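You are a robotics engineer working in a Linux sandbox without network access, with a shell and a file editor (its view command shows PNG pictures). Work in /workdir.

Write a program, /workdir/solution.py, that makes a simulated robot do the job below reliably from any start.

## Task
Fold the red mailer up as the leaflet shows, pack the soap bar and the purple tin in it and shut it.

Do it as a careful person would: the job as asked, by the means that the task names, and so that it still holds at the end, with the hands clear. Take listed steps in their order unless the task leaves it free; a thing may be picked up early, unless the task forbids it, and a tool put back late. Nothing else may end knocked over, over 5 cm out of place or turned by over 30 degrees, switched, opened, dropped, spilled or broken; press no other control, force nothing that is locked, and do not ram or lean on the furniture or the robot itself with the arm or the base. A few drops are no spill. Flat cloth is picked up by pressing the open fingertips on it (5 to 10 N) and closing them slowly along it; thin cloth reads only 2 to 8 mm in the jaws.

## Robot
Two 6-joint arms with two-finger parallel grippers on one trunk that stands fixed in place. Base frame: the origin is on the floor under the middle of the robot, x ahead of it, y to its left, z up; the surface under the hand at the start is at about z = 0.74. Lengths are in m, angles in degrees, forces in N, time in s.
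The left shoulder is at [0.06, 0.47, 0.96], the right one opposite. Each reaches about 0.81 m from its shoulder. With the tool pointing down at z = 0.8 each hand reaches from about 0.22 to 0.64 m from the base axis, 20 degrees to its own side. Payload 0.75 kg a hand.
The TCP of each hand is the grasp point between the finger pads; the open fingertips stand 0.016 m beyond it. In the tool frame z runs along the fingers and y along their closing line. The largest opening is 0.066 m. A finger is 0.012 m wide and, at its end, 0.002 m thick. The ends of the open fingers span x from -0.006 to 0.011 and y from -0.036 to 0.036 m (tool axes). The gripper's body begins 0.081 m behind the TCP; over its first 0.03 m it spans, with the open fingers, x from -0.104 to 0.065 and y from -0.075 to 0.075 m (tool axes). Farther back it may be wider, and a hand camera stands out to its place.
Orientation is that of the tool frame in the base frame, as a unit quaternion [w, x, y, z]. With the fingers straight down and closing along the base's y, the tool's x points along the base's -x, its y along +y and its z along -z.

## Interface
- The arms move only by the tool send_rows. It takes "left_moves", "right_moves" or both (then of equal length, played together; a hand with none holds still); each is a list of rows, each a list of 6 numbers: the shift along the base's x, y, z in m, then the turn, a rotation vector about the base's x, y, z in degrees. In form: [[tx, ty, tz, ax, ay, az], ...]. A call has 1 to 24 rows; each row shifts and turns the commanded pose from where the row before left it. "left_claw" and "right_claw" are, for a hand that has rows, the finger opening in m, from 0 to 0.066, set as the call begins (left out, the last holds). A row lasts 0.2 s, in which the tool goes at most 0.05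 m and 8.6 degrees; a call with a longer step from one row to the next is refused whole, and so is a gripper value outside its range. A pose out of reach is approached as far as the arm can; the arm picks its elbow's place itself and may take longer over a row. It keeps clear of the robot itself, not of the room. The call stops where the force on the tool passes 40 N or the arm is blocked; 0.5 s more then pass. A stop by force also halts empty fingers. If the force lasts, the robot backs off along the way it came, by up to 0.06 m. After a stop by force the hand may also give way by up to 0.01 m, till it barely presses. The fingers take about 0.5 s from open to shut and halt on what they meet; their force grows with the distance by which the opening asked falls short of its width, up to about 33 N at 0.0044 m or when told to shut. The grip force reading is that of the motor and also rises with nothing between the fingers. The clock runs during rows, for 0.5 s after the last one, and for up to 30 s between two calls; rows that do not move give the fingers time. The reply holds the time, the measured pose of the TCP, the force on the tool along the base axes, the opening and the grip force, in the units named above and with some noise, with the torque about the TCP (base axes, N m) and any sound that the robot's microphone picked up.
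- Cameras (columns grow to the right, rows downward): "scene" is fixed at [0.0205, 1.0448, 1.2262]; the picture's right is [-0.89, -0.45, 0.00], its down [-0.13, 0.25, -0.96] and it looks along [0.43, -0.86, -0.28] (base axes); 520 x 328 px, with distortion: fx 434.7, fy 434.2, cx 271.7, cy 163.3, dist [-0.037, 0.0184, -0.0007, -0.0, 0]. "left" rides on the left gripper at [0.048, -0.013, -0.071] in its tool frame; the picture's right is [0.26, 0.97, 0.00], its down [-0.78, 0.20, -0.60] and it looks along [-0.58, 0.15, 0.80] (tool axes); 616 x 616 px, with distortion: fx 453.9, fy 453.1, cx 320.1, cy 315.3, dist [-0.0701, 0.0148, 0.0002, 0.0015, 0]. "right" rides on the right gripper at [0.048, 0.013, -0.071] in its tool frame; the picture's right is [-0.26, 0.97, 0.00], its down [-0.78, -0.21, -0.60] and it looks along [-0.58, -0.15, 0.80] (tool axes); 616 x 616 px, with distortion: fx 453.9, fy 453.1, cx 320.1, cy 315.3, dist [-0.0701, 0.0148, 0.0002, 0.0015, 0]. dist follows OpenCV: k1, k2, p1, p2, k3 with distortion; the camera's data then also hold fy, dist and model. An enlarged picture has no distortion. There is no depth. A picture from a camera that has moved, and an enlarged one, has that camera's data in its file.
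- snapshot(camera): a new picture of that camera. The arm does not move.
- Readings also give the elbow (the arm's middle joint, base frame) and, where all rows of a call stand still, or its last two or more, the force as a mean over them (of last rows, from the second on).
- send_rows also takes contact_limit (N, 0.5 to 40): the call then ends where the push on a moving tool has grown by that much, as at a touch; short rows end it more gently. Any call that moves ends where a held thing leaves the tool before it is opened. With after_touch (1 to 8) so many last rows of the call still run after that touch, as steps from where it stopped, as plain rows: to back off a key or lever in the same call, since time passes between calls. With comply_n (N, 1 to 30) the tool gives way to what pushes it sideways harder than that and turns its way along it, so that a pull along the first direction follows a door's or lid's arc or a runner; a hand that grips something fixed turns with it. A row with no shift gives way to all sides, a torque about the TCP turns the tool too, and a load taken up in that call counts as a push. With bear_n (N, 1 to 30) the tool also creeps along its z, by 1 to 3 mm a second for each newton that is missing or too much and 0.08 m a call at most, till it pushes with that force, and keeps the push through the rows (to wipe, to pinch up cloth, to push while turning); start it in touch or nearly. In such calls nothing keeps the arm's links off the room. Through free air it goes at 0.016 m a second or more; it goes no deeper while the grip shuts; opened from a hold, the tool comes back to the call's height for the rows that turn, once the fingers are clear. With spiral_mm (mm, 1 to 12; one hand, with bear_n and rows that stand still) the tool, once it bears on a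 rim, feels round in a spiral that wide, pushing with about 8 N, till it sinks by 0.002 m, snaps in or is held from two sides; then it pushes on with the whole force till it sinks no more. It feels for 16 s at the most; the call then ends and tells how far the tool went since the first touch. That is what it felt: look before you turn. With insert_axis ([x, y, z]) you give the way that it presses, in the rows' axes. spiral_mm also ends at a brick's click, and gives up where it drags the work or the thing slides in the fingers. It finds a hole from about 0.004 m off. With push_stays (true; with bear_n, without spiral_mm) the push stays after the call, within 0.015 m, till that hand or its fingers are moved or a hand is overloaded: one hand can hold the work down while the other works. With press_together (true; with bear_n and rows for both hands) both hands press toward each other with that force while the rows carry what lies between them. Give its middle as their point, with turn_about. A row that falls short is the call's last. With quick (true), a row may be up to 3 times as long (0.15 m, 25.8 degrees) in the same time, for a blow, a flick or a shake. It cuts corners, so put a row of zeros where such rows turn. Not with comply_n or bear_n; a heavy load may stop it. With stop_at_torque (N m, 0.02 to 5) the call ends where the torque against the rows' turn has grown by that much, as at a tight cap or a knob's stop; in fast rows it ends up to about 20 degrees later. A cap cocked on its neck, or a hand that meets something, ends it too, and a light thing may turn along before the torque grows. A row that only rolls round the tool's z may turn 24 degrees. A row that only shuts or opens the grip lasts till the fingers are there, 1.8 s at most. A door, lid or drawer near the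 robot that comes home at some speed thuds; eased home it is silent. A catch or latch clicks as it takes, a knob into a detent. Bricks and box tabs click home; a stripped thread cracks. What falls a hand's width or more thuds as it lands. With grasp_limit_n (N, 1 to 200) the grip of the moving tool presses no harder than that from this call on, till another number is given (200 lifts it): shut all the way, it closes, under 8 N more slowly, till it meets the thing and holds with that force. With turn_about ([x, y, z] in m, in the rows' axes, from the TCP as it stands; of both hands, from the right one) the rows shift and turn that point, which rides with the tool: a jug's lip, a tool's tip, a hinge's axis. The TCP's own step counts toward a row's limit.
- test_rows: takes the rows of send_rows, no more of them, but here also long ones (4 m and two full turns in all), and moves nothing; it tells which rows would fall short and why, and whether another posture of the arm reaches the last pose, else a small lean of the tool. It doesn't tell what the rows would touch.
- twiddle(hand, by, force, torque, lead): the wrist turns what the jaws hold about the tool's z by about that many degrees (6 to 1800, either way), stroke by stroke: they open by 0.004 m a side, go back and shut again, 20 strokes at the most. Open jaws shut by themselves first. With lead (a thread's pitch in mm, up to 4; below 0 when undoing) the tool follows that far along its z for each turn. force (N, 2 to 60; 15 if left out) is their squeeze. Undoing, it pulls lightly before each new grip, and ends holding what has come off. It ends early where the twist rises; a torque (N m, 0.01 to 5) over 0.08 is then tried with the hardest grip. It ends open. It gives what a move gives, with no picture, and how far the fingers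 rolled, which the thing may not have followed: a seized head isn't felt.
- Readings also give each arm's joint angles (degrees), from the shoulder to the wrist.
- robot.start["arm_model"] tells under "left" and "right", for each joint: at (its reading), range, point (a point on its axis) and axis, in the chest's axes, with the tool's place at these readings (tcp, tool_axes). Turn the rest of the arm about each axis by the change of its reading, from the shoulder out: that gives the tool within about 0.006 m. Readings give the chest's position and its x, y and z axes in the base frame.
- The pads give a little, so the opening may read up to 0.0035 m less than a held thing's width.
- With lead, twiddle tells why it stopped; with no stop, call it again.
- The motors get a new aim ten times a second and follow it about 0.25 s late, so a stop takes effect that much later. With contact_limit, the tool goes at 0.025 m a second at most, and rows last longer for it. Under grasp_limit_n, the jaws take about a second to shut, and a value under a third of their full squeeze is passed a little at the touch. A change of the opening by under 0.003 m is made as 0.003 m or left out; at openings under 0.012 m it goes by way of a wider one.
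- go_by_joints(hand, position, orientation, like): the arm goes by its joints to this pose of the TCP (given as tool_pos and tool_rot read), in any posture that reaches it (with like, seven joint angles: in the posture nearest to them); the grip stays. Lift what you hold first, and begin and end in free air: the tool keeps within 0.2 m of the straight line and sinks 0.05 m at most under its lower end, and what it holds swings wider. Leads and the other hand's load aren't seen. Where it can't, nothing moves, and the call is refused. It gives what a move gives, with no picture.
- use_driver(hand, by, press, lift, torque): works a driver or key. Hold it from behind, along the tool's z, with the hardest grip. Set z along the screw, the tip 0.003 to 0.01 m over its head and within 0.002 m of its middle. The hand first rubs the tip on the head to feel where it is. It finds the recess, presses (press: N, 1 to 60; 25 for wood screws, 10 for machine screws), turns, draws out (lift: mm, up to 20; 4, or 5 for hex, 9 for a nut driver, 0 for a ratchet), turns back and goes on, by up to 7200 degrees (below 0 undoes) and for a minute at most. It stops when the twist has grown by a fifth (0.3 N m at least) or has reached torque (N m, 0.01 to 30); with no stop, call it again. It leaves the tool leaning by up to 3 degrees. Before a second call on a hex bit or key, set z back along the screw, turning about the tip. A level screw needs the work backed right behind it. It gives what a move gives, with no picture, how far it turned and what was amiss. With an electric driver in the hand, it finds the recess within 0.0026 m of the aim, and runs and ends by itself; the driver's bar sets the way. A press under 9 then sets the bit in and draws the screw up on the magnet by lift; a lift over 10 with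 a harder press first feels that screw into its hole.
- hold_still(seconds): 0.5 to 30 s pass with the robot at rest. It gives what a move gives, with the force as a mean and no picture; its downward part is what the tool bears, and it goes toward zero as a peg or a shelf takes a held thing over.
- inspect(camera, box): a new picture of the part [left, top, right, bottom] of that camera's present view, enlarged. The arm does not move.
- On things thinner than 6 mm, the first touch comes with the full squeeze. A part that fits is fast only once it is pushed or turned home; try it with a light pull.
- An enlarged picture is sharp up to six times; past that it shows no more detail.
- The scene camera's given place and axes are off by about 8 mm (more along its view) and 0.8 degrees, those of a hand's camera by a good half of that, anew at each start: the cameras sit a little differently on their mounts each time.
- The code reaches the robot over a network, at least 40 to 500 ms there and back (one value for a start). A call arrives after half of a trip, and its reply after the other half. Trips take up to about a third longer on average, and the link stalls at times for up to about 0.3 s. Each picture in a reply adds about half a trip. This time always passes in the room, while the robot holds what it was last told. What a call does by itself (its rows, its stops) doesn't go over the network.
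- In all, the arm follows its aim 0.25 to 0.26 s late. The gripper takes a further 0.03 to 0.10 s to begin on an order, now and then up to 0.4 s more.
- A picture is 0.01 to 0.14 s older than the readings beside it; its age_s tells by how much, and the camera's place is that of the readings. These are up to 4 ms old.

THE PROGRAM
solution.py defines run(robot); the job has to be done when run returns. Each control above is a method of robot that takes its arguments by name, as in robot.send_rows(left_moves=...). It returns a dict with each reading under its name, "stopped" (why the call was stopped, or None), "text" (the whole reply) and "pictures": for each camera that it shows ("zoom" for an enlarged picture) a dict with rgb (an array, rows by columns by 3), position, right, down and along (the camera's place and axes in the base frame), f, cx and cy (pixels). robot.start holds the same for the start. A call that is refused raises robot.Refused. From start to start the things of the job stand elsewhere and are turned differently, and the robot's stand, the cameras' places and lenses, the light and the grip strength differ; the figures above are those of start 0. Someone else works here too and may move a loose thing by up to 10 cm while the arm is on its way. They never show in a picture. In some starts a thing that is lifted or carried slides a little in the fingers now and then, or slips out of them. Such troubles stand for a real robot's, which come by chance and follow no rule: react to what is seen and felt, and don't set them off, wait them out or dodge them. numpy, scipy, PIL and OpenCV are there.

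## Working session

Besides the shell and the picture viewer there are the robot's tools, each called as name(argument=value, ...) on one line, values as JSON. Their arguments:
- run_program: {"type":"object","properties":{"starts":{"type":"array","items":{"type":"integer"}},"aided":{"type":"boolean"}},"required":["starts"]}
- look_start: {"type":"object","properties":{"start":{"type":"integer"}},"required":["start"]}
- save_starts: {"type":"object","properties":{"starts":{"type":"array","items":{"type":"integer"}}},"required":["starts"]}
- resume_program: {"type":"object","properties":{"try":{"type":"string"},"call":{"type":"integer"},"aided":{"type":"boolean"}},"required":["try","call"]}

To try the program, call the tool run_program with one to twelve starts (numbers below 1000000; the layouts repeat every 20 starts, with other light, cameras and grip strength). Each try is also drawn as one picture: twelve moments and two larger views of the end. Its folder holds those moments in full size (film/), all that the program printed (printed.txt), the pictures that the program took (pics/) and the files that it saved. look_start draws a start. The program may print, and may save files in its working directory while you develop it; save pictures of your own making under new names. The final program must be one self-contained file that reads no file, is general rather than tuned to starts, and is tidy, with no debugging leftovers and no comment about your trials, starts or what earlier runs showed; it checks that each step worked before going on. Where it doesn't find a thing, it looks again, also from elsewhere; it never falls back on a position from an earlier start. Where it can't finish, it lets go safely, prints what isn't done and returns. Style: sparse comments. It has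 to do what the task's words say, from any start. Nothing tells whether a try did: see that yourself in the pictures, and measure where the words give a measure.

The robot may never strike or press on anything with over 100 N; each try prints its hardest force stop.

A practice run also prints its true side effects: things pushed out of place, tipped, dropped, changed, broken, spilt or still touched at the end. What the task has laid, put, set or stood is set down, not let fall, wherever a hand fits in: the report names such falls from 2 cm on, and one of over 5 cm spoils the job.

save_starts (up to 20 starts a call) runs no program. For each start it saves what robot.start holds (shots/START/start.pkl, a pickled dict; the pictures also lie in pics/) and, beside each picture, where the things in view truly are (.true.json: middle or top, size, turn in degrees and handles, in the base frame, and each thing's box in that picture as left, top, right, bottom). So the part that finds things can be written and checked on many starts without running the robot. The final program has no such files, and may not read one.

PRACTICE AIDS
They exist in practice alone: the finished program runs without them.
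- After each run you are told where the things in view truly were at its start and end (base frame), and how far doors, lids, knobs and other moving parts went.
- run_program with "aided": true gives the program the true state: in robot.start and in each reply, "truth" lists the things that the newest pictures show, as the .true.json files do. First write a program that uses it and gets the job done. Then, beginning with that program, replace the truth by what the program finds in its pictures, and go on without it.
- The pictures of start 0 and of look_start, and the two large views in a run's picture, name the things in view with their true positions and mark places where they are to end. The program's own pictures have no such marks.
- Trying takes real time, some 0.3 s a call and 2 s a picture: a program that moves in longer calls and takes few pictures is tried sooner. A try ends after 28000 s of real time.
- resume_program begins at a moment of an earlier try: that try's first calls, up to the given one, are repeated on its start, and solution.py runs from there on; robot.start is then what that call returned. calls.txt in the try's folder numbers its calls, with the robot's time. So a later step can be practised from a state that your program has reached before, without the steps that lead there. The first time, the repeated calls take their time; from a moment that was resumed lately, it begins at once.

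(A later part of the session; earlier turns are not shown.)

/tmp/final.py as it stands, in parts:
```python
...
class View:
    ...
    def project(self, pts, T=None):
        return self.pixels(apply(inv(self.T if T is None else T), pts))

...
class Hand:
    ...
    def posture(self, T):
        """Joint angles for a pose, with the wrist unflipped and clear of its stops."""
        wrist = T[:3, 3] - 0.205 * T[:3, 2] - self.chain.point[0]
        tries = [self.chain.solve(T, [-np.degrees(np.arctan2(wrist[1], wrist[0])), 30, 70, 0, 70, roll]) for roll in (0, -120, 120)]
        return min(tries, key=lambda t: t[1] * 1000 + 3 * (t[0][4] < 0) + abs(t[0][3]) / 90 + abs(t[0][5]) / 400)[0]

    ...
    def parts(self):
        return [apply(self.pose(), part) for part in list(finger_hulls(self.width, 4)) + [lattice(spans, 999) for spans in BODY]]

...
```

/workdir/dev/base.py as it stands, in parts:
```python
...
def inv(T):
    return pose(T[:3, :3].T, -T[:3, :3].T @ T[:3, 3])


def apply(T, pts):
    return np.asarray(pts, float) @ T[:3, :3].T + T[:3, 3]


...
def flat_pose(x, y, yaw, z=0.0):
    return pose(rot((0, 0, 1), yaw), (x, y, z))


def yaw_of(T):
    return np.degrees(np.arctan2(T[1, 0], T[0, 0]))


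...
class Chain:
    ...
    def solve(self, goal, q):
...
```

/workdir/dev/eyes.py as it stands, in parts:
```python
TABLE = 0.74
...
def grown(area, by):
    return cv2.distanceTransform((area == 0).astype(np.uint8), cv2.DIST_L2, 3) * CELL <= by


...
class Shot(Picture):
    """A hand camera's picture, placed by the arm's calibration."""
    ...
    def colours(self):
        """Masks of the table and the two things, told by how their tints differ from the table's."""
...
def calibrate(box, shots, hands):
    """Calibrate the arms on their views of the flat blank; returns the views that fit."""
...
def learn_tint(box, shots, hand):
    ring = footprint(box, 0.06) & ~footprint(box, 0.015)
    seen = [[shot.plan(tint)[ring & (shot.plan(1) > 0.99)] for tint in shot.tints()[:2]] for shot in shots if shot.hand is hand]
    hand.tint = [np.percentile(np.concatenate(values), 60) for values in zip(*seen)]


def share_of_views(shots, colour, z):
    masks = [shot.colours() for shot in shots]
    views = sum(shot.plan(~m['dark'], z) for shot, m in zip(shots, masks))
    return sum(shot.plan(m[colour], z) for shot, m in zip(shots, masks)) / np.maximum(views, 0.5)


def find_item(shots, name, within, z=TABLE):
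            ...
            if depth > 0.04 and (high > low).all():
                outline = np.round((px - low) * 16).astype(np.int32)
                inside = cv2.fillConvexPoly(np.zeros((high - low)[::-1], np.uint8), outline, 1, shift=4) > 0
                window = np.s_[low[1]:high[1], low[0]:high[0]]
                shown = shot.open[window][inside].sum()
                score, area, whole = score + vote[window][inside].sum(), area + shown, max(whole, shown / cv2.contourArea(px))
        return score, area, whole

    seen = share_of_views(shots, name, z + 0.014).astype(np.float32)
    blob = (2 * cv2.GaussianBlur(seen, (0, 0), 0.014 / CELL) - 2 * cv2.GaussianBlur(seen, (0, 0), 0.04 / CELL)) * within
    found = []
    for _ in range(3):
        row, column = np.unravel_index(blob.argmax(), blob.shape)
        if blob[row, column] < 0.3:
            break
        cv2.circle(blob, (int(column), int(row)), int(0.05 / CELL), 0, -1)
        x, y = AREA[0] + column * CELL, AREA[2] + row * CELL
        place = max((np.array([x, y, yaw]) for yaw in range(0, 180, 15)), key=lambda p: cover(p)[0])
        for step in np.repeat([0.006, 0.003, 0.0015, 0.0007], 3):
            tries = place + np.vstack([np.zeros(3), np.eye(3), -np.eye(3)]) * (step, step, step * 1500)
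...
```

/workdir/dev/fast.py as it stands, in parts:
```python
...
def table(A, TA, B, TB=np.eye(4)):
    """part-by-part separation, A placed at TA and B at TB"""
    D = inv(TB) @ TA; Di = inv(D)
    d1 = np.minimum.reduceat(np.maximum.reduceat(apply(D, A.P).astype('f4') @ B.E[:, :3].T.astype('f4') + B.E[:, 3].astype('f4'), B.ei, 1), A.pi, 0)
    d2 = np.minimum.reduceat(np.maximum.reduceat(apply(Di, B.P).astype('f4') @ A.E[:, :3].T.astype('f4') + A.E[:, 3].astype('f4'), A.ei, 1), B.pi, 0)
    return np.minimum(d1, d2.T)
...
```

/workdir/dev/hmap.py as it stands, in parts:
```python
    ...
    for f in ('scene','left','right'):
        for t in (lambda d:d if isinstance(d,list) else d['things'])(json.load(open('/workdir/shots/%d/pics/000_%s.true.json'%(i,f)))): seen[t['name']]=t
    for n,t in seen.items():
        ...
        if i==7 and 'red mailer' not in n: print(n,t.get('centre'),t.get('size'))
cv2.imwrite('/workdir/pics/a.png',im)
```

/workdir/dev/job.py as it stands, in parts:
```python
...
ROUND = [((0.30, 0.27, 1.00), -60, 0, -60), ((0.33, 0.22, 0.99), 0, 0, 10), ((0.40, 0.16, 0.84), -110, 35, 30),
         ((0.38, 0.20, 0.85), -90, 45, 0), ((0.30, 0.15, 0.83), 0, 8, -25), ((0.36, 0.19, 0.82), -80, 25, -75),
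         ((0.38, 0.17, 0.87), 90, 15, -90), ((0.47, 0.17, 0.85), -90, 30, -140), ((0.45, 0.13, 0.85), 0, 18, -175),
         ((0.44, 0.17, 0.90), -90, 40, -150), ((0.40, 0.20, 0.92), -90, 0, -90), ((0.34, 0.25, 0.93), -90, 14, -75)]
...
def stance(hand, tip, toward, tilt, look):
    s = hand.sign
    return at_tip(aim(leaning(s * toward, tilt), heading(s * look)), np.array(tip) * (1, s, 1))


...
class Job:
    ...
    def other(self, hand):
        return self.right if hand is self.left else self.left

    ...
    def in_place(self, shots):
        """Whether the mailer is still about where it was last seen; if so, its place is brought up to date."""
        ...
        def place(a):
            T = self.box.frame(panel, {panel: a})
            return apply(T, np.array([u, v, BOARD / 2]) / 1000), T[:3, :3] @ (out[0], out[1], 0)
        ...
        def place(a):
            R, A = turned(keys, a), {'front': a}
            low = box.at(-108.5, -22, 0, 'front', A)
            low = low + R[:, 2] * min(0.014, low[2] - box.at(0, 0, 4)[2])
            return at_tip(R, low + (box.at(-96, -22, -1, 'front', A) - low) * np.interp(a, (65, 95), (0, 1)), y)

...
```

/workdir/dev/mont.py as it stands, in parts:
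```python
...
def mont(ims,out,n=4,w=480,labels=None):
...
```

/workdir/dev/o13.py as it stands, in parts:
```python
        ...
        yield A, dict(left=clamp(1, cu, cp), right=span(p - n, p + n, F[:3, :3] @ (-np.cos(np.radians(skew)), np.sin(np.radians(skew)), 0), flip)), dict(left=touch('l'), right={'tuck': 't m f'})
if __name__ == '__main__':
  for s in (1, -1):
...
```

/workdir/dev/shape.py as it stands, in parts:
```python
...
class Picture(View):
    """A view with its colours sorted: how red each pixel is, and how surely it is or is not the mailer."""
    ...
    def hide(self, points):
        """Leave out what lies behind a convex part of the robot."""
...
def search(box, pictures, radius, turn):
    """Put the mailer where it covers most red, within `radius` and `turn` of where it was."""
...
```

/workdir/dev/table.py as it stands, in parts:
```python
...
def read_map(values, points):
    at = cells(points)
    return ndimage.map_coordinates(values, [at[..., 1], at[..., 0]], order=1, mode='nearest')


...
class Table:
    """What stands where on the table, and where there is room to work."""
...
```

```bash
cd /workdir && cat dev/shape.py; cat dev/final.py dev/mk.sh
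```

```text
def both_halves(half):
    return half + [(u, -v) for u, v in half[::-1]]


OUTLINES = {'floor': both_halves([(-54, 88.3), (54, 88.3)]), 'front': both_halves([(-108.5, 84.8), (-54, 84.8)]),
            'back': both_halves([(54, 84.8), (109, 84.8)]), 'lid': both_halves([(109, 76.9), (213.5, 76.9)]),
            'tuck': both_halves([(213.5, 71.5), (241, 71.5), (251, 69), (258, 62), (261, 52)])}
for _name, _outline in {'front ear': [(-106.8, 84.8), (-105, 110), (-91, 135), (-60, 135), (-56, 131), (-56, 84.8)],
                        'back ear': [(106.8, 84.8), (105, 110), (91, 135), (60, 135), (56, 131), (56, 84.8)],
                        'outer': [(-54.3, 88.3), (-54.3, 143.4), (54.3, 143.4), (54.3, 88.3)],
                        'top': [(-50.5, 143.4), (-50.3, 150), (50.3, 150), (50.5, 143.4)],
                        'inner': [(-50.3, 150), (-48, 202.5), (48, 202.5), (50.3, 150)],
                        'wing': [(111, 76.9), (114, 88), (122, 100), (137, 112), (154, 122), (190, 122), (205, 76.9)]}.items():
    OUTLINES['left ' + _name], OUTLINES['right ' + _name] = _outline, [(u, -v) for u, v in _outline]
SLOTS = [[(a * u, b * v) for u, v in ((17, 79.2), (39.5, 79.2), (39.5, 83.8), (17, 83.8))] for a in (1, -1) for b in (1, -1)]
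PANELS = list(OUTLINES)


def sides_of(outline):
    """Ends and outward normal of each side of a convex outline."""
    corners = np.array(outline, float)
    for a, b in zip(corners, np.roll(corners, -1, 0)):
        out = unit((b[1] - a[1], a[0] - b[0]))
        yield a, b, out * np.sign(out @ (a - corners.mean(0)))


def creased(panel, a, b):
    lines = [(np.array(p), axis) for name, (parent, p, axis) in HINGES.items() if panel in (name, parent)]
    return any(abs((e - p) @ (axis[1], axis[0])) + abs((a - b) @ (axis[1], axis[0])) < 0.1 for p, axis in lines for e in (a,))


class Shape:
    """The mailer's panels as slabs, with points along the rims of their red faces."""

    def __init__(self):
        self.planes = np.tile([0.0, 0, 1, -1], (len(PANELS), 12, 1))
        self.red = np.ones((len(PANELS), 12), bool)
        rim, inside = [], []
        for k, name in enumerate(PANELS):
            self.planes[k, :2] = (0, 0, 1, -BOARD / 1000), (0, 0, -1, 0)
            edges = list(sides_of(OUTLINES[name]))
            for i, (a, b, out) in enumerate(edges):
                self.planes[k, 2 + i] = (*out, 0, -(out @ a) / 1000)
                self.red[k, 2 + i] = creased(name, a, b)
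            slots = [(a, b, -out) for slot in SLOTS for a, b, out in sides_of(slot)] if name == 'floor' else []
            for i, (a, b, out) in enumerate(edges + slots):
                n = max(1, int(np.linalg.norm(b - a) / 5))
                for p in a + (b - a) * ((np.arange(n) + 0.5) / n)[:, None]:
                    if not (p[0] < -108 and abs(p[1]) < 12 or abs(p[1]) > 202 and 17 < abs(p[0]) < 40):
                        rim += [(k, *p, w, *out, i >= len(edges)) for w in ((BOARD,) if i >= len(edges) else (0, BOARD))]
            grid = np.stack(np.meshgrid(np.arange(-100, 260, 16.0), np.arange(-192, 200, 16.0)), -1).reshape(-1, 2)
            inside += [(k, *p, BOARD / 2) for p in grid if all((p - a) @ out < 0 for a, _, out in edges)]
        rim, inside = np.array(rim), np.array(inside)
        self.panel, self.point, self.slot = rim[:, 0].astype(int), rim[:, 1:4] / 1000, rim[:, 6] > 0
        self.out = np.c_[rim[:, 4:6], np.zeros(len(rim))]
        self.inside = inside[:, 0].astype(int), inside[:, 1:] / 1000
        self.corners = [np.c_[OUTLINES[name], np.full(len(OUTLINES[name]), BOARD / 2)] / 1000 for name in PANELS]

    def distance(self, frames, points):
        """About how near the points come to the mailer."""
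        return min((apply(inv(T), points) @ planes[:, :3].T + planes[:, 3]).max(1).min() for T, planes in zip(frames, self.planes))

    def cast(self, frames, eye, rays):
        """For each ray: how far it gets, whether it meets a red face, and that face's normal."""
        far, red, facing = np.full(len(rays), np.inf), np.zeros(len(rays), bool), np.zeros((len(rays), 3))
        for T, planes, colour in zip(frames, self.planes, self.red):
            normals = planes[:, :3] @ T[:3, :3].T
            slope = rays @ normals.T
            t = -(normals @ (eye - T[:3, 3]) + planes[:, 3]) / np.where(slope == 0, 1e-9, slope)
            enter = np.where(slope < 0, t, -np.inf)
            side, near = enter.argmax(1), enter.max(1)
            hit = (near > 0) & (near < np.where(slope < 0, np.inf, t).min(1)) & (near < far)
            far[hit], red[hit], facing[hit] = near[hit], colour[side[hit]], normals[side[hit]]
        return far, red, facing


def placed(frames, panel, points):
    return np.einsum('nij,nj->ni', frames[panel, :3, :3], points) + frames[panel, :3, 3]


SHAPE = Shape()


class Picture(View):
    """A view with its colours sorted: how red each pixel is, and how surely it is or is not the mailer."""

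    def __init__(self, pic):
        super().__init__(pic)
        r, g, b = np.moveaxis(cv2.GaussianBlur(self.rgb.astype(np.float32), (0, 0), 0.7), -1, 0)
        self.redness = np.clip(np.minimum(r - 2 * g + b, r - b), 0, None)
        self.is_red = (self.redness > 22) & (self.redness > 0.09 * (r + g + b))
        clear = (b > r * 1.02) & (b > 45) | (r + g + b > 360)
        self.vote = np.where(self.is_red, 1, np.where(clear, -1, -0.25)).astype(np.float32)
        self.open = np.ones(r.shape, np.float32)

    def hide(self, points):
        """Leave out what lies behind a convex part of the robot."""
        local = apply(inv(self.T), points)
        local = (local[:, None] + (local - local[:, None]) * np.linspace(0, 1, 9)[:, None, None, None]).reshape(-1, 3)
        local = local[local[:, 2] > 0.012]
        if len(local):
            cv2.fillConvexPoly(self.open, cv2.convexHull(np.round(self.pixels(local)).astype(np.int32)), 0)
            self.vote *= self.open

    def sample(self, img, px):
        if not px.size:
            return np.zeros(px.shape[:-1])
        return cv2.remap(img, px.astype(np.float32).reshape(len(px), -1, 2), None, cv2.INTER_LINEAR).reshape(px.shape[:-1])

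    def rims(self, frames, only=None):
        """Rim points of red faces in this picture, their pixels, the way out, and whether another red face lies beyond."""
        S, eye = SHAPE, self.T[:3, 3]
        ids = np.arange(len(S.panel)) if only is None else np.flatnonzero(only)
        p = placed(frames, S.panel[ids], S.point[ids])
        px = self.project(p)
        seen = (self.sample(self.open, px) > 0.99) & ((p - eye) @ self.T[:3, 2] > 0.04)
        if not seen.any():
            return ids[seen], px[seen], px[seen], seen[seen]
        ids, p, px = ids[seen], p[seen], px[seen]
        axes = frames[S.panel[ids], :3, :3]
        out = np.einsum('nij,nj->ni', axes, S.out[ids])
        run, ray = np.cross(axes[:, :, 2], out), p - eye
        far = np.linalg.norm(ray, axis=1)
        across = np.cross(run, ray)
        across *= (np.where((across * out).sum(1) < 0, -1, 1) / np.linalg.norm(across, axis=1))[:, None]
        nudge = across * (far * 1.3 / self.K[0, 0])[:, None]
        hits = S.cast(frames, eye, np.vstack([ray + k * nudge for k in (-1, 1, 3)]))
        depth, red, facing = (a.reshape(3, len(ids), *a.shape[1:]) for a in hits)
        step = ((facing[0] * facing).sum(2) < 0.8) & (depth * far > far + 0.006)
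        backed = (red[1] | red[2] & step[2]) & ~S.slot[ids]
        keep = red[0] & (np.abs(depth[0] - 1) * far < 0.008) & (step[1] | ~red[1] | S.slot[ids])
        ids, p, px = ids[keep], p[keep], px[keep]
        along = self.project(p + run[keep] * 0.001) - px
        way = along[:, ::-1] * (1, -1) / np.linalg.norm(along, axis=1)[:, None]
        return ids, px, way * np.sign(((self.project(p + nudge[keep]) - px) * way).sum(1))[:, None], backed[keep]

    def edges(self, px, way, backed, reach):
        """Along each way, the nearest clear end of the red or step in it: how far off it is, and whether there is one."""
        steps = np.arange(-reach - 3, reach + 3.1, 0.5)
        line = px[:, None] + way[:, None] * steps[:, None]
        f, red = self.sample(self.redness, line), self.sample(self.is_red.astype(np.float32), line) > 0.5
        inner, outer, drop = f[:, :-12], np.minimum(f[:, 12:], f[:, 9:-3]), f[:, 4:-8] - f[:, 8:-4]
        good = (inner > 25) & (outer < 0.5 * inner) & (drop > 0.2 * inner) & red[:, :-12]
        rise = np.abs(f[:, 12:] - inner) / (f[:, 12:] + inner + 20)
        drop[backed] = np.abs(drop[backed])
        good[backed] |= (red[:, :-12] & red[:, 12:] & (rise > 0.12) & (drop > 0.45 * np.abs(f[:, 12:] - inner)))[backed]
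        good &= self.sample(self.open, line)[:, 12:] > 0.99
        good[:, 1:-1] &= (drop[:, 1:-1] >= drop[:, :-2]) & (drop[:, 1:-1] >= drop[:, 2:])
        good[:, [0, -1]] = False
        k = np.where(good, np.abs(steps[6:-6]), 1e3).argmin(1).clip(1, drop.shape[1] - 2)
        i = np.arange(len(k))
        a, b, c = drop[i, k - 1], drop[i, k], drop[i, k + 1]
        off = steps[6:-6][k] + 0.25 * np.clip((a - c) / np.minimum(a - 2 * b + c, -1e-6), -1, 1)
        return off, good[i, k]


def moved(T, d):
    return pose(from_rotvec(d[3:]) @ T[:3, :3], T[:3, 3] + d[:3])


def carried_by(hinge):
    """Which panels turn with a crease."""
    def rides(panel):
        return panel == hinge or panel != 'floor' and rides(HINGES[panel][0])
    return np.array([rides(panel) for panel in PANELS])


def search(box, pictures, radius, turn):
    """Put the mailer where it covers most red, within `radius` and `turn` of where it was."""
    points = apply(inv(box.place), placed(box.frames(), *SHAPE.inside))

    def scores(places, votes):
        c, s = np.cos(places[:, 2:]), np.sin(places[:, 2:])
        world = np.stack([places[:, :1] + c * points[:, 0] - s * points[:, 1], places[:, 1:2] + s * points[:, 0] + c * points[:, 1],
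                          np.broadcast_to(points[:, 2] + box.place[2, 3], (len(places), len(points)))], -1)
        return sum(pic.sample(vote, pic.project(world)).sum(1) for pic, vote in zip(pictures, votes))

    def around(place, reach, step, swing, notch):
        line, turns = np.arange(-reach, reach + 1e-6, step), np.radians(np.arange(-swing, swing + 1e-6, notch))
        return place + np.stack(np.meshgrid(line, line, turns), -1).reshape(-1, 3)
    votes = [cv2.blur(pic.vote, (9, 9)) for pic in pictures]
    places = around((*box.place[:2, 3], np.radians(yaw_of(box.place))), radius, 0.025, turn, 15)
    score = np.concatenate([scores(part, votes) for part in np.array_split(places, len(places) // 500 + 1)])
    best = []
    for place in places[np.argsort(-score)[:8]]:
        for step in (0.012, 0.006, 0.003):
            near = around(place, 2 * step, step, 1000 * step, 500 * step)
            score = scores(near, votes)
            place = near[score.argmax()]
        best.append((score.max(), *place))
    _, x, y, yaw = max(best)
    box.place = flat_pose(x, y, np.degrees(yaw), box.place[2, 3])


def refine(box, pictures, reaches, place=0.0, angles=None, camera=(0.001, 0.2), only=None):
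    """Fit the rims to the edges of the red. The sizes say how far place, creases and cameras may be off.

    Returns what the edges tell about these unknowns, and the share and number of the rim points that were found.
    """
    angles = angles or {}
    spread = np.r_[np.array([1, 1, 10]) * max(place, 1e-7), np.radians(list(angles.values())),
                   np.tile(np.repeat([camera[0], np.radians(camera[1])], 3), len(pictures))]
    total, first = np.zeros(len(spread)), 3 + len(angles)
    for reach in reaches:
        frames, rows, offs, weights, tried = box.frames(), [], [], [], 0
        for k, pic in enumerate(pictures):
            ids, px, way, backed = pic.rims(frames, only)
            if len(ids) < 5:
                continue
            off, found = pic.edges(px, way, backed, reach)
            tried += (found | ~backed).sum()
            ids, px, way, off = ids[found], px[found], way[found], off[found]
            p = placed(frames, SHAPE.panel[ids], SHAPE.point[ids])
            slope = np.stack([((pic.project(p + d) - px) * way).sum(1) for d in np.eye(3) * 1e-4], 1) / 1e-4
            J = np.zeros((len(ids), len(spread)))
            J[:, :2], J[:, 2] = slope[:, :2], np.cross(p - box.place[:3, 3], slope)[:, 2]
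            for j, name in enumerate(angles):
                point, axis = box.crease(name)
                J[:, 3 + j] = np.cross(p - point, slope) @ axis * carried_by(name)[SHAPE.panel[ids]]
            J[:, first + 6 * k:first + 6 * k + 6] = -np.c_[slope, np.cross(p - pic.T[:3, 3], slope)]
            rows.append(J), offs.append(off), weights.append(1 / (2 + (np.linalg.norm(slope, axis=1) * 0.0006) ** 2))
        if not rows:
            return np.zeros((len(spread),) * 2), 0.0, 0
        J, off, weight = np.vstack(rows), np.concatenate(offs), np.concatenate(weights)
        step = np.zeros(len(spread))
        for scale in np.array([0.6, 0.4, 0.25, 0.25]) * reach:
            w = weight / (1 + ((off - J @ step) / max(scale, 0.8)) ** 2) ** 2
            told = J.T @ (J * w[:, None])
            step = np.linalg.solve(told + np.diag(spread ** -2), J.T @ (w * off) - total / spread ** 2)
        total += step
        box.place = moved(box.place, np.r_[step[:2], 0, 0, 0, step[2]])
        for name, d in zip(angles, step[3:]):
            box.angle[name] += np.degrees(d)
        for pic, d in zip(pictures, step[first:].reshape(-1, 6)):
            pic.T = moved(pic.T, d)
    count = (np.abs(off - J @ step) < 1.5).sum()
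    return told, count / max(tried, 1), count


def agreement(box, pictures, only):
    """Square millimetres of red that the mailer's outline covers, with a reward for each rim point on an edge."""
    frames, total = box.frames(), 0
    for pic in pictures:
        outline = np.zeros(pic.vote.shape, np.uint8)
        for T, corners in zip(frames, SHAPE.corners):
            cv2.fillConvexPoly(outline, np.round(pic.project(apply(T, corners)) * 16).astype(np.int32), 1, shift=4)
        scale = np.linalg.norm(pic.T[:3, 3] - box.place[:3, 3]) * 1000 / pic.K[0, 0]
        total += cv2.sumElems(pic.vote * outline)[0] * scale ** 2
        ids, px, way, backed = pic.rims(frames, only)
        if len(ids):
            off, found = pic.edges(px, way, backed, 4)
            total += 30 * (found * (1.3 - (off / 5) ** 2) - np.where(backed, 0.2, 0.3)).sum()
    return total


def scan(box, pictures, name, low, high):
    """Set a crease to the angle between `low` and `high` that suits the pictures best."""
    only, angles, scores = carried_by(name)[SHAPE.panel], np.r_[np.arange(low, high + 1, 4.0), np.clip(box.angle[name], low, high)], []
    for box.angle[name] in angles:
        scores.append(agreement(box, pictures, only))
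    box.angle[name] = angles[np.argmax(scores)]


def track(box, pictures, loose):
    """Bring the model up to date; `loose` gives the range of each crease that may have moved far. Returns how well it fits."""
    loose = {name: span for name, span in loose.items() if name not in box.locked}
    sure = ~np.any([carried_by(name) for name in loose] + [np.zeros(len(PANELS), bool)], 0)[SHAPE.panel]
    place, angles, eyes, fits = box.place, dict(box.angle), [pic.T for pic in pictures], []
    for radius, turn in ((0, 0), (0.05, 30), (0.125, 60)):
        box.place = place
        box.angle.update(angles)
        for pic, eye in zip(pictures, eyes):
            pic.T = eye
        if radius:
            search(box, pictures, radius, turn)
        refine(box, pictures, (30, 20, 12, 8, 5), place=0.01, only=sure)
        for name, (low, high) in loose.items():
            scan(box, pictures, name, low, high)
        give = {name: 8 if name in loose else 3 for name, angle in box.angle.items()
                if name in loose or abs(angle) > 3 and name not in box.locked}
        fits.append((refine(box, pictures, (10, 7, 5, 4, 3), place=0.003, angles=give)[1], box.place, dict(box.angle)))
        if fits[-1][0] > 0.55:
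            break
    share, box.place, angles = max(fits, key=lambda fit: fit[0])
    box.angle.update(angles)
    return share
import re, ast, sys
D = '/workdir/dev/'
src = ''.join(open(D + f + '.py').read() for f in 'base cam hand box shape eyes table job main'.split())
HOOK = re.compile(r'\s*(note|near|log|show|state|keep|checked|judge)\(|\s*self\.(expect|stage) =')
out = [l for l in src.split('\n') if not HOOK.match(l)]
src = '\n'.join(out)
src = re.sub(r'\n{4,}', '\n\n\n', src)
open(sys.argv[1] if len(sys.argv) > 1 else '/workdir/solution.py', 'w').write(src)
ast.parse(src)
#!/bin/bash
cd /workdir; cat dev/base.py dev/cam.py dev/hand.py dev/box.py dev/shape.py dev/eyes.py dev/table.py dev/dbg.py "$@" dev/rec.py > solution.py; python3 -m py_compile solution.py
```

```bash
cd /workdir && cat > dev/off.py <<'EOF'
"""Offline replay of the survey from the pictures of a run of the final build."""
import sys, json, glob, pickle, re, numpy as np, cv2
D = '/workdir/dev/'
src = ''.join(open(D + f + '.py').read() for f in 'base cam hand box shape eyes table job'.split())
HOOK = re.compile(r'\s*(note|near|log|show|state|keep|checked|judge)\(|\s*self\.(expect|stage) =')
exec('\n'.join(l for l in src.split('\n') if not HOOK.match(l)))

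def load(f):
    pic = json.load(open(f[:-4] + '.json')); pic['rgb'] = cv2.imread(f)[..., ::-1].copy(); return pic

class Fake:
    Refused = KeyError
    def __init__(s, n): s.start = pickle.load(open('/workdir/shots/%d/start.pkl' % n, 'rb'))

def setup(n):
    job = Job(Fake(n))
    for h in job.arms.hands:
        h.held0 = inv(h.read) @ View(job.robot.start['pictures'][h.side]).read
    return job

def put(job, f, width=0.066, near=None):
    h = job.left if 'left' in f.split('/')[-1] else job.right
    pic = load(f)
    h.read = View(pic).read @ inv(h.held0)
    h.q = h.chain.solve(h.read, h.posture(h.read if near is None else near))[0]
    h.width = width
    return h, pic

def pair(job, fs, near=None):
    got = [put(job, f, near=None if near is None else stance(job.left if 'left' in f.split('/')[-1] else job.right, *near)) for f in fs]
    shots = [Shot(pic, h) for h, pic in got]
    for shot in shots:
        for part in job.other(shot.hand).parts():
            shot.hide(part)
    return shots

def survey(job, folder, rounds=1, verbose=True):
    fs = sorted(glob.glob(folder + '/pics/*.png'))[3:]
    box, hands = job.box, job.arms.hands
    for r in range(rounds):
        part = fs[25 * r:25 * r + 25]
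        shots = []
        for k, view in enumerate(ROUND):
            shots += pair(job, part[2 * k:2 * k + 2], view)
        box.place = flat_pose(0.37, 0, 0, TABLE)
        search(box, shots[:2] + [Picture(load(part[24]))], 0.2, 180)
        if verbose: print('search', box.place[:2, 3].round(3), round(yaw_of(box.place), 1))
        good = calibrate(box, shots, hands)
        for h in hands:
            learn_tint(box, shots, h)
        ok = job.in_place(shots[-2:])
        job.table = Table(box, shots)
        if verbose:
            print('good', [[i // 2 for i, s in enumerate(shots) if s.hand is h and s in good] for h in hands], box.place[:2, 3].round(4), round(yaw_of(box.place), 1), ok)
            print([h.offset.round(1) for h in hands], [np.round(h.tint, 3) for h in hands])
            print({k: None if v is None else (v[:2, 3].round(3), round(yaw_of(v))) for k, v in job.table.items.items()})
    return shots
if __name__ == '__main__':
    n = int(sys.argv[2]); job = setup(n)
    survey(job, '/workdir/runs/%s_start%d' % (sys.argv[1], n), int(sys.argv[3]))
EOF
time python3 dev/off.py 061 117 3
```

```text
search [ 0.329 -0.144] 4.5
good [[0, 3, 4, 5, 6, 7, 9, 10, 11], [0, 1, 2, 3, 4, 5, 6, 7, 8, 9, 10, 11]] [ 0.3274 -0.1519] 3.3 True
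[array([ 2.5,  0.5, -0.7, -4.9, -1. , -5.9]), array([ 0. ,  0. ,  0. , -0.7,  1. ,  1.1])] [array([0.027, 0.02 ], dtype=float32), array([0.063, 0.022], dtype=float32)]
{'soap bar': None, 'purple tin': (array([ 0.535, -0.291]), 50)}
search [ 0.329 -0.147] 3.0
good [[0, 3, 5, 6, 7, 9, 10, 11], [0, 1, 2, 3, 4, 5, 6, 7, 8, 9, 10, 11]] [ 0.3272 -0.1526] 3.2 True
[array([ 2.6,  0.7, -1. , -4.9, -1. , -5.8]), array([-0. , -0. ,  0.1, -0.7,  1. ,  1.1])] [array([0.027, 0.019], dtype=float32), array([0.064, 0.022], dtype=float32)]
{'soap bar': None, 'purple tin': (array([ 0.534, -0.291]), 48)}
search [ 0.329 -0.148] 3.0
good [[0, 3, 5, 6, 7, 9, 10, 11], [0, 1, 2, 3, 4, 5, 6, 7, 8, 9, 10, 11]] [ 0.3272 -0.1525] 3.2 True
[array([ 2.6,  0.7, -0.9, -4.9, -1. , -5.8]), array([-0. , -0.1,  0.1, -0.7,  0.9,  1.1])] [array([0.027, 0.019], dtype=float32), array([0.063, 0.022], dtype=float32)]
{'soap bar': None, 'purple tin': (array([ 0.534, -0.291]), 48)}
real	0m24.468s
user	0m23.653s
sys	0m0.974s
```

```bash
cd /workdir && cat > /tmp/s1.py <<'EOF'
import sys; sys.argv=['x']
exec(open('/workdir/dev/off.py').read().split("if __name__")[0].replace("exec('\\n'.join(l for l in src.split('\\n') if not HOOK.match(l)))","src=src.replace(\"        if whole > 0.8 and\",\"        print(name, place.round(3), round(whole,2), round(score/area,2), round((wide-score)/(more-area),2))\\n        if whole > 0.8 and\")\nexec('\\n'.join(l for l in src.split('\\n') if not HOOK.match(l)))"))
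job=setup(117); shots=survey(job,'/workdir/runs/061_start117')
t=job.table
print('inland at soap', read_map(t.inland, np.array([[0.391,0.175,0]])))
im=np.dstack([share_of_views(shots,'table',TABLE),share_of_views(shots,'soap bar',TABLE+.014),t.inland>0.01]).astype(np.float32)
ims=[]
for s in shots[0:24:2]:
    m=s.colours(); a=s.rgb[...,::-1].copy(); a[m['soap bar']]=(0,255,255); a[m['table']]//=2
    px=s.project(apply(flat_pose(0.391,0.175,0,TABLE),np.array([[0,0,.018]]))); cv2.circle(a,tuple(px[0].astype(int)),6,(0,0,255),-1)
    ims.append(a)
sys.path.insert(0,'/workdir/dev'); from mont import mont
mont(ims+[np.uint8(np.clip(im,0,1)*255)[:150]],'/workdir/pics/a.png',5,300)
EOF
python3 /tmp/s1.py; cat shots/117/pics/000_scene.true.json | head -50 | tr -d ' \n' | cut -c1-1500
```

```text
search [ 0.329 -0.144] 4.5
soap bar [ 0.281 -0.559 79.5  ] 1.07 0.26 -0.39
soap bar [ 0.55  -0.572 97.2  ] 1.1 0.29 -0.32
soap bar [  0.653  -0.11  102.75 ] 1.04 0.49 -0.2
purple tin [ 0.535 -0.291 49.5  ] 1.06 0.84 -0.88
good [[0, 3, 4, 5, 6, 7, 9, 10, 11], [0, 1, 2, 3, 4, 5, 6, 7, 8, 9, 10, 11]] [ 0.3274 -0.1519] 3.3 True
[array([ 2.5,  0.5, -0.7, -4.9, -1. , -5.9]), array([ 0. ,  0. ,  0. , -0.7,  1. ,  1.1])] [array([0.027, 0.02 ], dtype=float32), array([0.063, 0.022], dtype=float32)]
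{'soap bar': None, 'purple tin': (array([ 0.535, -0.291]), 50)}
inland at soap [0.041]
{"time_s":0.0,"things":[{"name":"redmailer","centre":[0.328,-0.151,0.741],"size":[0.176,0.108,0.003],"yaw":-86.0,"tilt":0,"foot_top_z":[0.74,0.743],"box":[276,183,333,223]},{"name":"soapbar","centre":[0.391,0.175,0.749],"size":[0.07,0.042,0.018],"yaw":20.0,"tilt":0,"foot_top_z":[0.74,0.758],"box":[209,271,256,299]},{"name":"redmailerinside","top":[0.332,-0.151,0.743],"size":[0.132,0.081],"yaw":-86.0},{"name":"purpletin","centre":[0.538,-0.287,0.749],"size":[0.07,0.042,0.018],"yaw":-130.0,"tilt":0,"foot_top_z":[0.74,0.758],"box":[222,159,252,174]},{"name":"redmailerrightbackear","centre":[0.416,-0.254,0.741],"handles":[[0.413,-0.272,0.741]],"moves":"turns","axis":[-1.0,-0.07,0.0],"pivot":[0.416,-0.23,0.741],"now":0.0,"shut_open":[90.0,0.0],"box":[267,174,290,183]},{"name":"redmailerrightlidwing","centre":[0.497,-0.236,0.741],"handles":[[0.509,-0.254,0.741]],"moves":"turns","axis":[-1.0,-0.07,0.0],"pivot":[0.493,-0.217,0.741],"now":0.0,"shut_open":[90.0,0.0],"box":[227,173,265,183]},{"name":"redmailerrightinnerwall","centre":[0.341,-0.328,0.741],"handles":[[0.342,-0.347,0.741]],"moves":"turns","axis":[-1.0,-0.07,0.0],"pivot":[0.339,-0.301,0.741],"now":0.0,"shut_open":[90.0,0.0],"box":[293,165,333,176]},{"name":"redmailerrightwalltop","centre":[0.339,-0.297,0.741],"moves":"turns","axis":[-1.0,-0.07,0.0],"pivot":[0.338,-0.294,0.741],"now":0.0,"shut_open":[90.0,0.0],"box":[293,173,333,177]},{"name":"redmailerrightouterwall","centre":[0.336,-0.267,0.741],"moves":"turns","axis":[-1.
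```

View /workdir/pics/a.png

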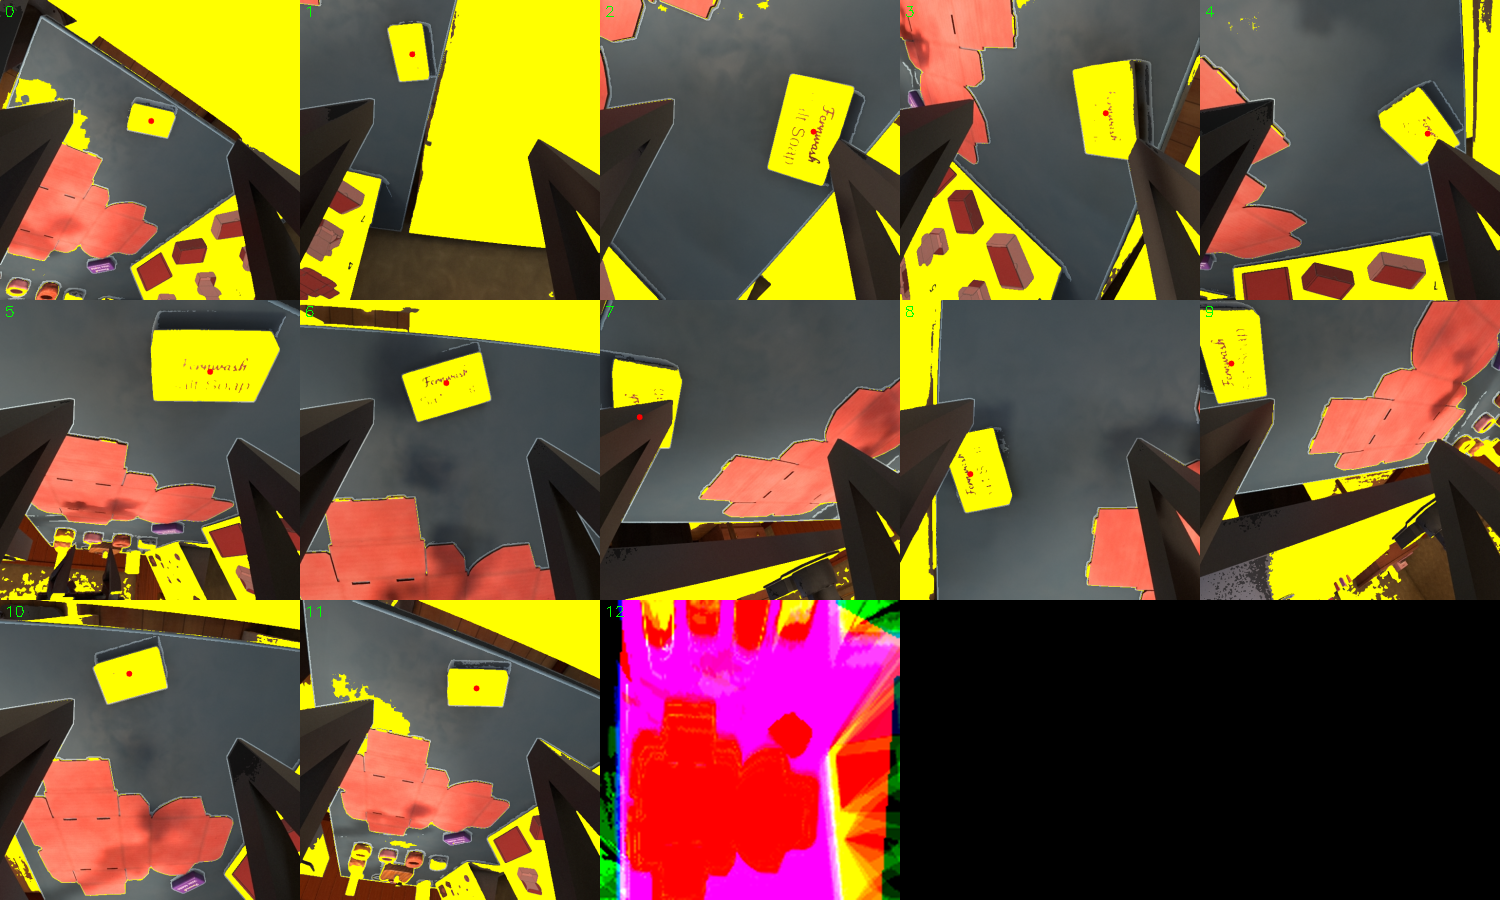

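save_starts(starts=[100,103,106,111,116,119,109,102,112])

```text
shots/100: start.pkl, pics/000_scene.true.json, pics/000_right.true.json, pics/000_left.true.json
shots/103: start.pkl, pics/000_scene.true.json, pics/000_right.true.json, pics/000_left.true.json
shots/106: start.pkl, pics/000_scene.true.json, pics/000_right.true.json, pics/000_left.true.json
shots/111: start.pkl, pics/000_scene.true.json, pics/000_right.true.json, pics/000_left.true.json
shots/116: start.pkl, pics/000_scene.true.json, pics/000_right.true.json, pics/000_left.true.json
shots/119: start.pkl, pics/000_scene.true.json, pics/000_right.true.json, pics/000_left.true.json
shots/109: start.pkl, pics/000_scene.true.json, pics/000_right.true.json, pics/000_left.true.json
shots/102: start.pkl, pics/000_scene.true.json, pics/000_right.true.json, pics/000_left.true.json
shots/112: start.pkl, pics/000_scene.true.json, pics/000_right.true.json, pics/000_left.true.json
```

```bash
cd /workdir && cat dev/ed.py && python3 - <<'EOF'
import sys; sys.path.insert(0,'dev')
s=open('dev/eyes.py').read()
s=s.replace("seen = share_of_views(shots, name, z + 0.014).astype(np.float32)\n","seen = (share_of_views(shots, name, z + 0.014) * grown(within, 0.012)).astype(np.float32)\n")
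s=s.replace("    found = []\n    for _ in range(3):","    found = []\n    for _ in range(8):")
open('dev/eyes.py','w').write(s)
EOF
cat > /tmp/s2.py <<'EOF'
import sys; n=int(sys.argv[1]); sys.argv=['x']
exec(open('/workdir/dev/off.py').read().split("if __name__")[0].replace("exec('\\n'.join(l for l in src.split('\\n') if not HOOK.match(l)))","src=src.replace(\"        if whole > 0.8 and\",\"        C.append((name[:4], *place.round(3)[:2], round(whole,2), round(score/area,2), round((wide-score)/(more-area),2)))\\n        if whole > 0.8 and\")\nC=[]\nexec('\\n'.join(l for l in src.split('\\n') if not HOOK.match(l)))"))
import time
job=setup(n); shots=survey(job,'/workdir/runs/061_start%d'%n,1,False)
tr={}
for c in ('scene','left','right'):
    for t in json.load(open('/workdir/shots/%d/pics/000_%s.true.json'%(n,c)))['things']: tr[t['name']]=t
out=[]
for k,v in job.table.items.items():
    out.append('%s %s'%(k[:4], None if v is None else ((v[:2,3]-tr[k]['centre'][:2])*1000).round(0) if k in tr else '?'))
print(n,*out,'|',' '.join('%s(%.2f,%.2f) %.2f/%.2f'%(c[0][0],c[1],c[2],c[4],c[5]) for c in C))
EOF
nproc
```

```text
def sub(path, old, new):
    s = open(path).read(); assert s.count(old) == 1, (path, s.count(old), old); open(path, 'w').write(s.replace(old, new))
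def between(path, first, last, new):
    s = open(path).read(); a = s.index(first); b = s.index(last, a) if last else len(s); open(path, 'w').write(s[:a] + new + s[b:])
2
```

```bash
cd /workdir && for n in 117 100 101 103 106 111 114 116 119 109 102 112; do echo $n; done | xargs -P2 -n1 python3 /tmp/s2.py
```

```text
117 soap [ 2. -4.] purp [-3. -4.] | s(0.28,-0.56) 0.26/-0.39 s(0.39,0.17) 0.92/-0.87 s(0.55,-0.57) 0.29/-0.32 s(0.65,-0.11) 0.49/-0.20 s(0.68,0.11) 0.71/-0.31 s(0.68,-0.53) 0.37/-0.25 s(0.67,-0.01) 0.78/0.00 s(0.66,-0.03) 0.68/-0.02 p(0.54,-0.29) 0.84/-0.88
100 soap [ 2. -0.] purp [3. 1.] | s(0.57,0.17) 0.86/-0.84 s(0.73,-0.48) 0.23/-0.23 s(0.61,-0.49) 0.58/-0.05 s(0.71,-0.17) 0.56/-0.31 s(0.72,0.05) 0.63/-0.34 s(0.34,-0.53) 0.42/-0.02 s(0.34,-0.48) 0.60/-0.23 s(0.71,-0.08) 0.73/-0.05 p(0.60,-0.36) 0.87/-0.72 p(0.60,-0.35) 0.50/-0.33
101 soap ? purp [4. 3.] | s(0.66,0.27) 0.90/-0.72 s(0.62,-0.39) 0.65/-0.04 s(0.72,0.12) 0.75/-0.31 s(0.61,-0.38) 0.63/-0.08 s(0.73,-0.39) 0.54/-0.14 s(0.72,-0.11) 0.47/-0.25 s(0.23,-0.02) 0.19/-0.34 s(0.27,0.38) -0.14/-0.33 p(0.62,-0.21) 0.84/-0.85 p(0.61,-0.19) 0.27/-0.80
103 soap [ 5. -3.] purp [ 5. -2.] | s(0.59,0.16) 0.84/-0.80 s(0.73,-0.45) 0.43/-0.17 s(0.61,-0.44) 0.51/-0.17 s(0.62,-0.46) 0.61/-0.21 s(0.33,-0.49) 0.34/-0.15 s(0.72,0.17) 0.75/-0.39 s(0.73,-0.06) 0.39/-0.35 s(0.23,0.29) -0.15/-0.26 p(0.53,-0.19) 0.82/-0.94
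106 soap [-2. 12.] purp [ 5. 11.] | s(0.57,0.25) 0.77/-0.73 s(0.34,-0.49) 0.48/-0.45 s(0.63,-0.45) 0.42/-0.11 s(0.74,-0.42) 0.23/-0.27 s(0.71,0.18) 0.70/-0.35 s(0.71,-0.04) 0.46/-0.26 s(0.22,0.30) 0.03/-0.30 s(0.21,0.06) 0.05/-0.23 p(0.51,-0.24) 0.87/-0.93 p(0.49,-0.23) 0.13/-0.68
111 soap [-5.  4.] purp [-2.  5.] | s(0.62,0.23) 0.91/-0.76 s(0.73,-0.39) 0.50/-0.13 s(0.60,-0.38) 0.61/-0.08 s(0.72,-0.07) 0.46/-0.36 s(0.72,0.17) 0.72/-0.34 s(0.21,0.06) 0.13/-0.26 s(0.21,0.34) 0.04/-0.21 s(0.72,-0.18) 0.08/-0.67 p(0.52,-0.19) 0.85/-0.94 p(0.51,-0.17) 0.45/-0.71
114 soap [ 9. -9.] purp [ 1. -8.] | s(0.51,0.24) 0.93/-0.86 s(0.32,-0.54) 0.14/-0.57 s(0.61,-0.40) 0.62/-0.09 s(0.33,-0.37) 0.64/-0.17 s(0.72,-0.40) 0.57/-0.07 s(0.61,-0.42) 0.64/-0.26 s(0.72,0.14) 0.76/-0.31 s(0.22,-0.02) 0.13/-0.21 p(0.51,-0.16) 0.85/-0.89
116 soap [-5. -2.] purp [-4.  2.] | s(0.46,0.20) 0.93/-0.89 s(0.73,-0.44) 0.51/-0.08 s(0.71,0.15) 0.72/-0.25 s(0.61,-0.45) 0.52/-0.17 s(0.70,-0.07) 0.49/-0.18 s(0.72,-0.48) 0.45/-0.12 s(0.71,0.03) 0.78/-0.01 s(0.21,-0.06) 0.03/-0.35 p(0.60,-0.21) 0.84/-0.83
119 soap [1. 1.] purp [1. 3.] | s(0.53,0.15) 0.90/-0.84 s(0.68,0.17) 0.65/-0.49 s(0.68,-0.04) 0.50/-0.20 s(0.73,-0.48) 0.42/-0.23 s(0.34,-0.47) 0.56/-0.34 s(0.61,-0.48) 0.56/-0.48 s(0.68,0.05) 0.77/-0.13 s(0.68,0.03) 0.68/-0.13 p(0.44,-0.33) 0.83/-0.89 p(0.45,-0.32) 0.28/-0.56
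109 soap [5. 1.] purp [4. 4.] | s(0.49,0.10) 0.83/-0.83 s(0.28,-0.55) 0.29/-0.33 s(0.69,-0.53) 0.11/-0.23 s(0.67,-0.00) 0.73/-0.15 s(0.56,-0.55) 0.21/-0.32 s(0.67,-0.23) 0.48/-0.39 s(0.67,-0.13) 0.75/0.02 s(0.67,-0.11) 0.75/0.16 p(0.45,-0.36) 0.84/-0.89 p(0.45,-0.36) 0.79/-0.85
102 soap [-2.  4.] purp [5. 9.] | s(0.37,0.13) 0.80/-0.78 s(0.68,-0.52) 0.29/-0.21 s(0.56,-0.54) 0.32/-0.43 s(0.68,0.09) 0.74/-0.21 s(0.69,-0.13) 0.56/-0.23 s(0.28,-0.56) 0.06/-0.48 s(0.69,-0.04) 0.76/-0.02 s(0.69,-0.03) 0.79/0.07 p(0.49,-0.40) 0.84/-0.73 p(0.49,-0.39) 0.39/-0.29
112 soap [-1.  3.] purp [0. 5.] | s(0.57,0.17) 0.84/-0.82 s(0.33,-0.46) 0.69/-0.46 s(0.69,0.04) 0.70/-0.31 s(0.67,-0.18) 0.53/-0.30 s(0.61,-0.49) 0.60/-0.11 s(0.67,-0.09) 0.79/-0.00 s(0.68,-0.07) 0.83/0.11 s(0.23,0.04) 0.18/-0.21 p(0.56,-0.29) 0.85/-0.84 p(0.56,-0.28) 0.31/-0.56
```

```bash
cd /workdir && ls runs/061_start101/pics/*.png | sed 's/.*\///; s/.png//' | tr '\n' ' ' | tail -c 1500; echo; tail -3 runs/061_start101/calls.txt; cat runs/061_start101/printed.txt
```

```text
1_right 163_right 167_right 195_left 196_right 199_right 202_right 228_left 229_right 231_right 238_right 255_right 276_right 281_left 287_left 307_left 327_left 333_right 338_right 350_right 367_left 368_right 371_left 376_left 392_left 409_left 441_left 442_right 444_right 452_right 455_right 461_right 466_right 484_right 499_right 529_left 530_right 532_right 537_right 539_right 546_left 548_left 552_right 557_right 570_left 572_left 573_right 579_right 584_right 592_left 593_right 599_right 602_right 609_left 610_right 621_left 622_right 624_left 627_left 629_left 630_right 632_left 633_right 640_right 645_right 653_left 654_right 656_left 657_right 659_left 660_right 662_left 663_right 665_left 666_right 668_left 669_right 673_right 675_right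 682_left 683_right 691_right 693_right 697_left 699_left 716_left 717_right 719_right 725_right 727_right 732_left 737_right 740_right 747_left 748_right 761_left 762_right 764_left 767_left 769_left 770_right 777_right 782_right 784_right 792_left 793_right 801_right 804_right 819_right 822_right 831_left 832_right 844_left 845_right 847_left 850_left 852_left 853_right 855_left 856_right 861_right 865_right 879_right 884_right 896_right 900_right 907_left 908_right 915_right 919_right 930_right 937_right 946_right 948_right 956_left 957_right 959_left 960_right 962_left 963_right 965_left 967_right 969_left 970_right 976_right 979_left 980_right 982_left 983_right 985_left 986_right 988_left 989_right 991_left 992_right 998_right 
1114 1763.4 s snapshot
1115 1765.0 s send_rows
1116 1766.3 s send_rows
Stopped: could not pack the purple tin. Not done: pack the purple tin, crease the tuck flap, crease the right wing, fold the right wing, crease the left wing, fold the left wing, fold the tuck flap, shut the lid.
```

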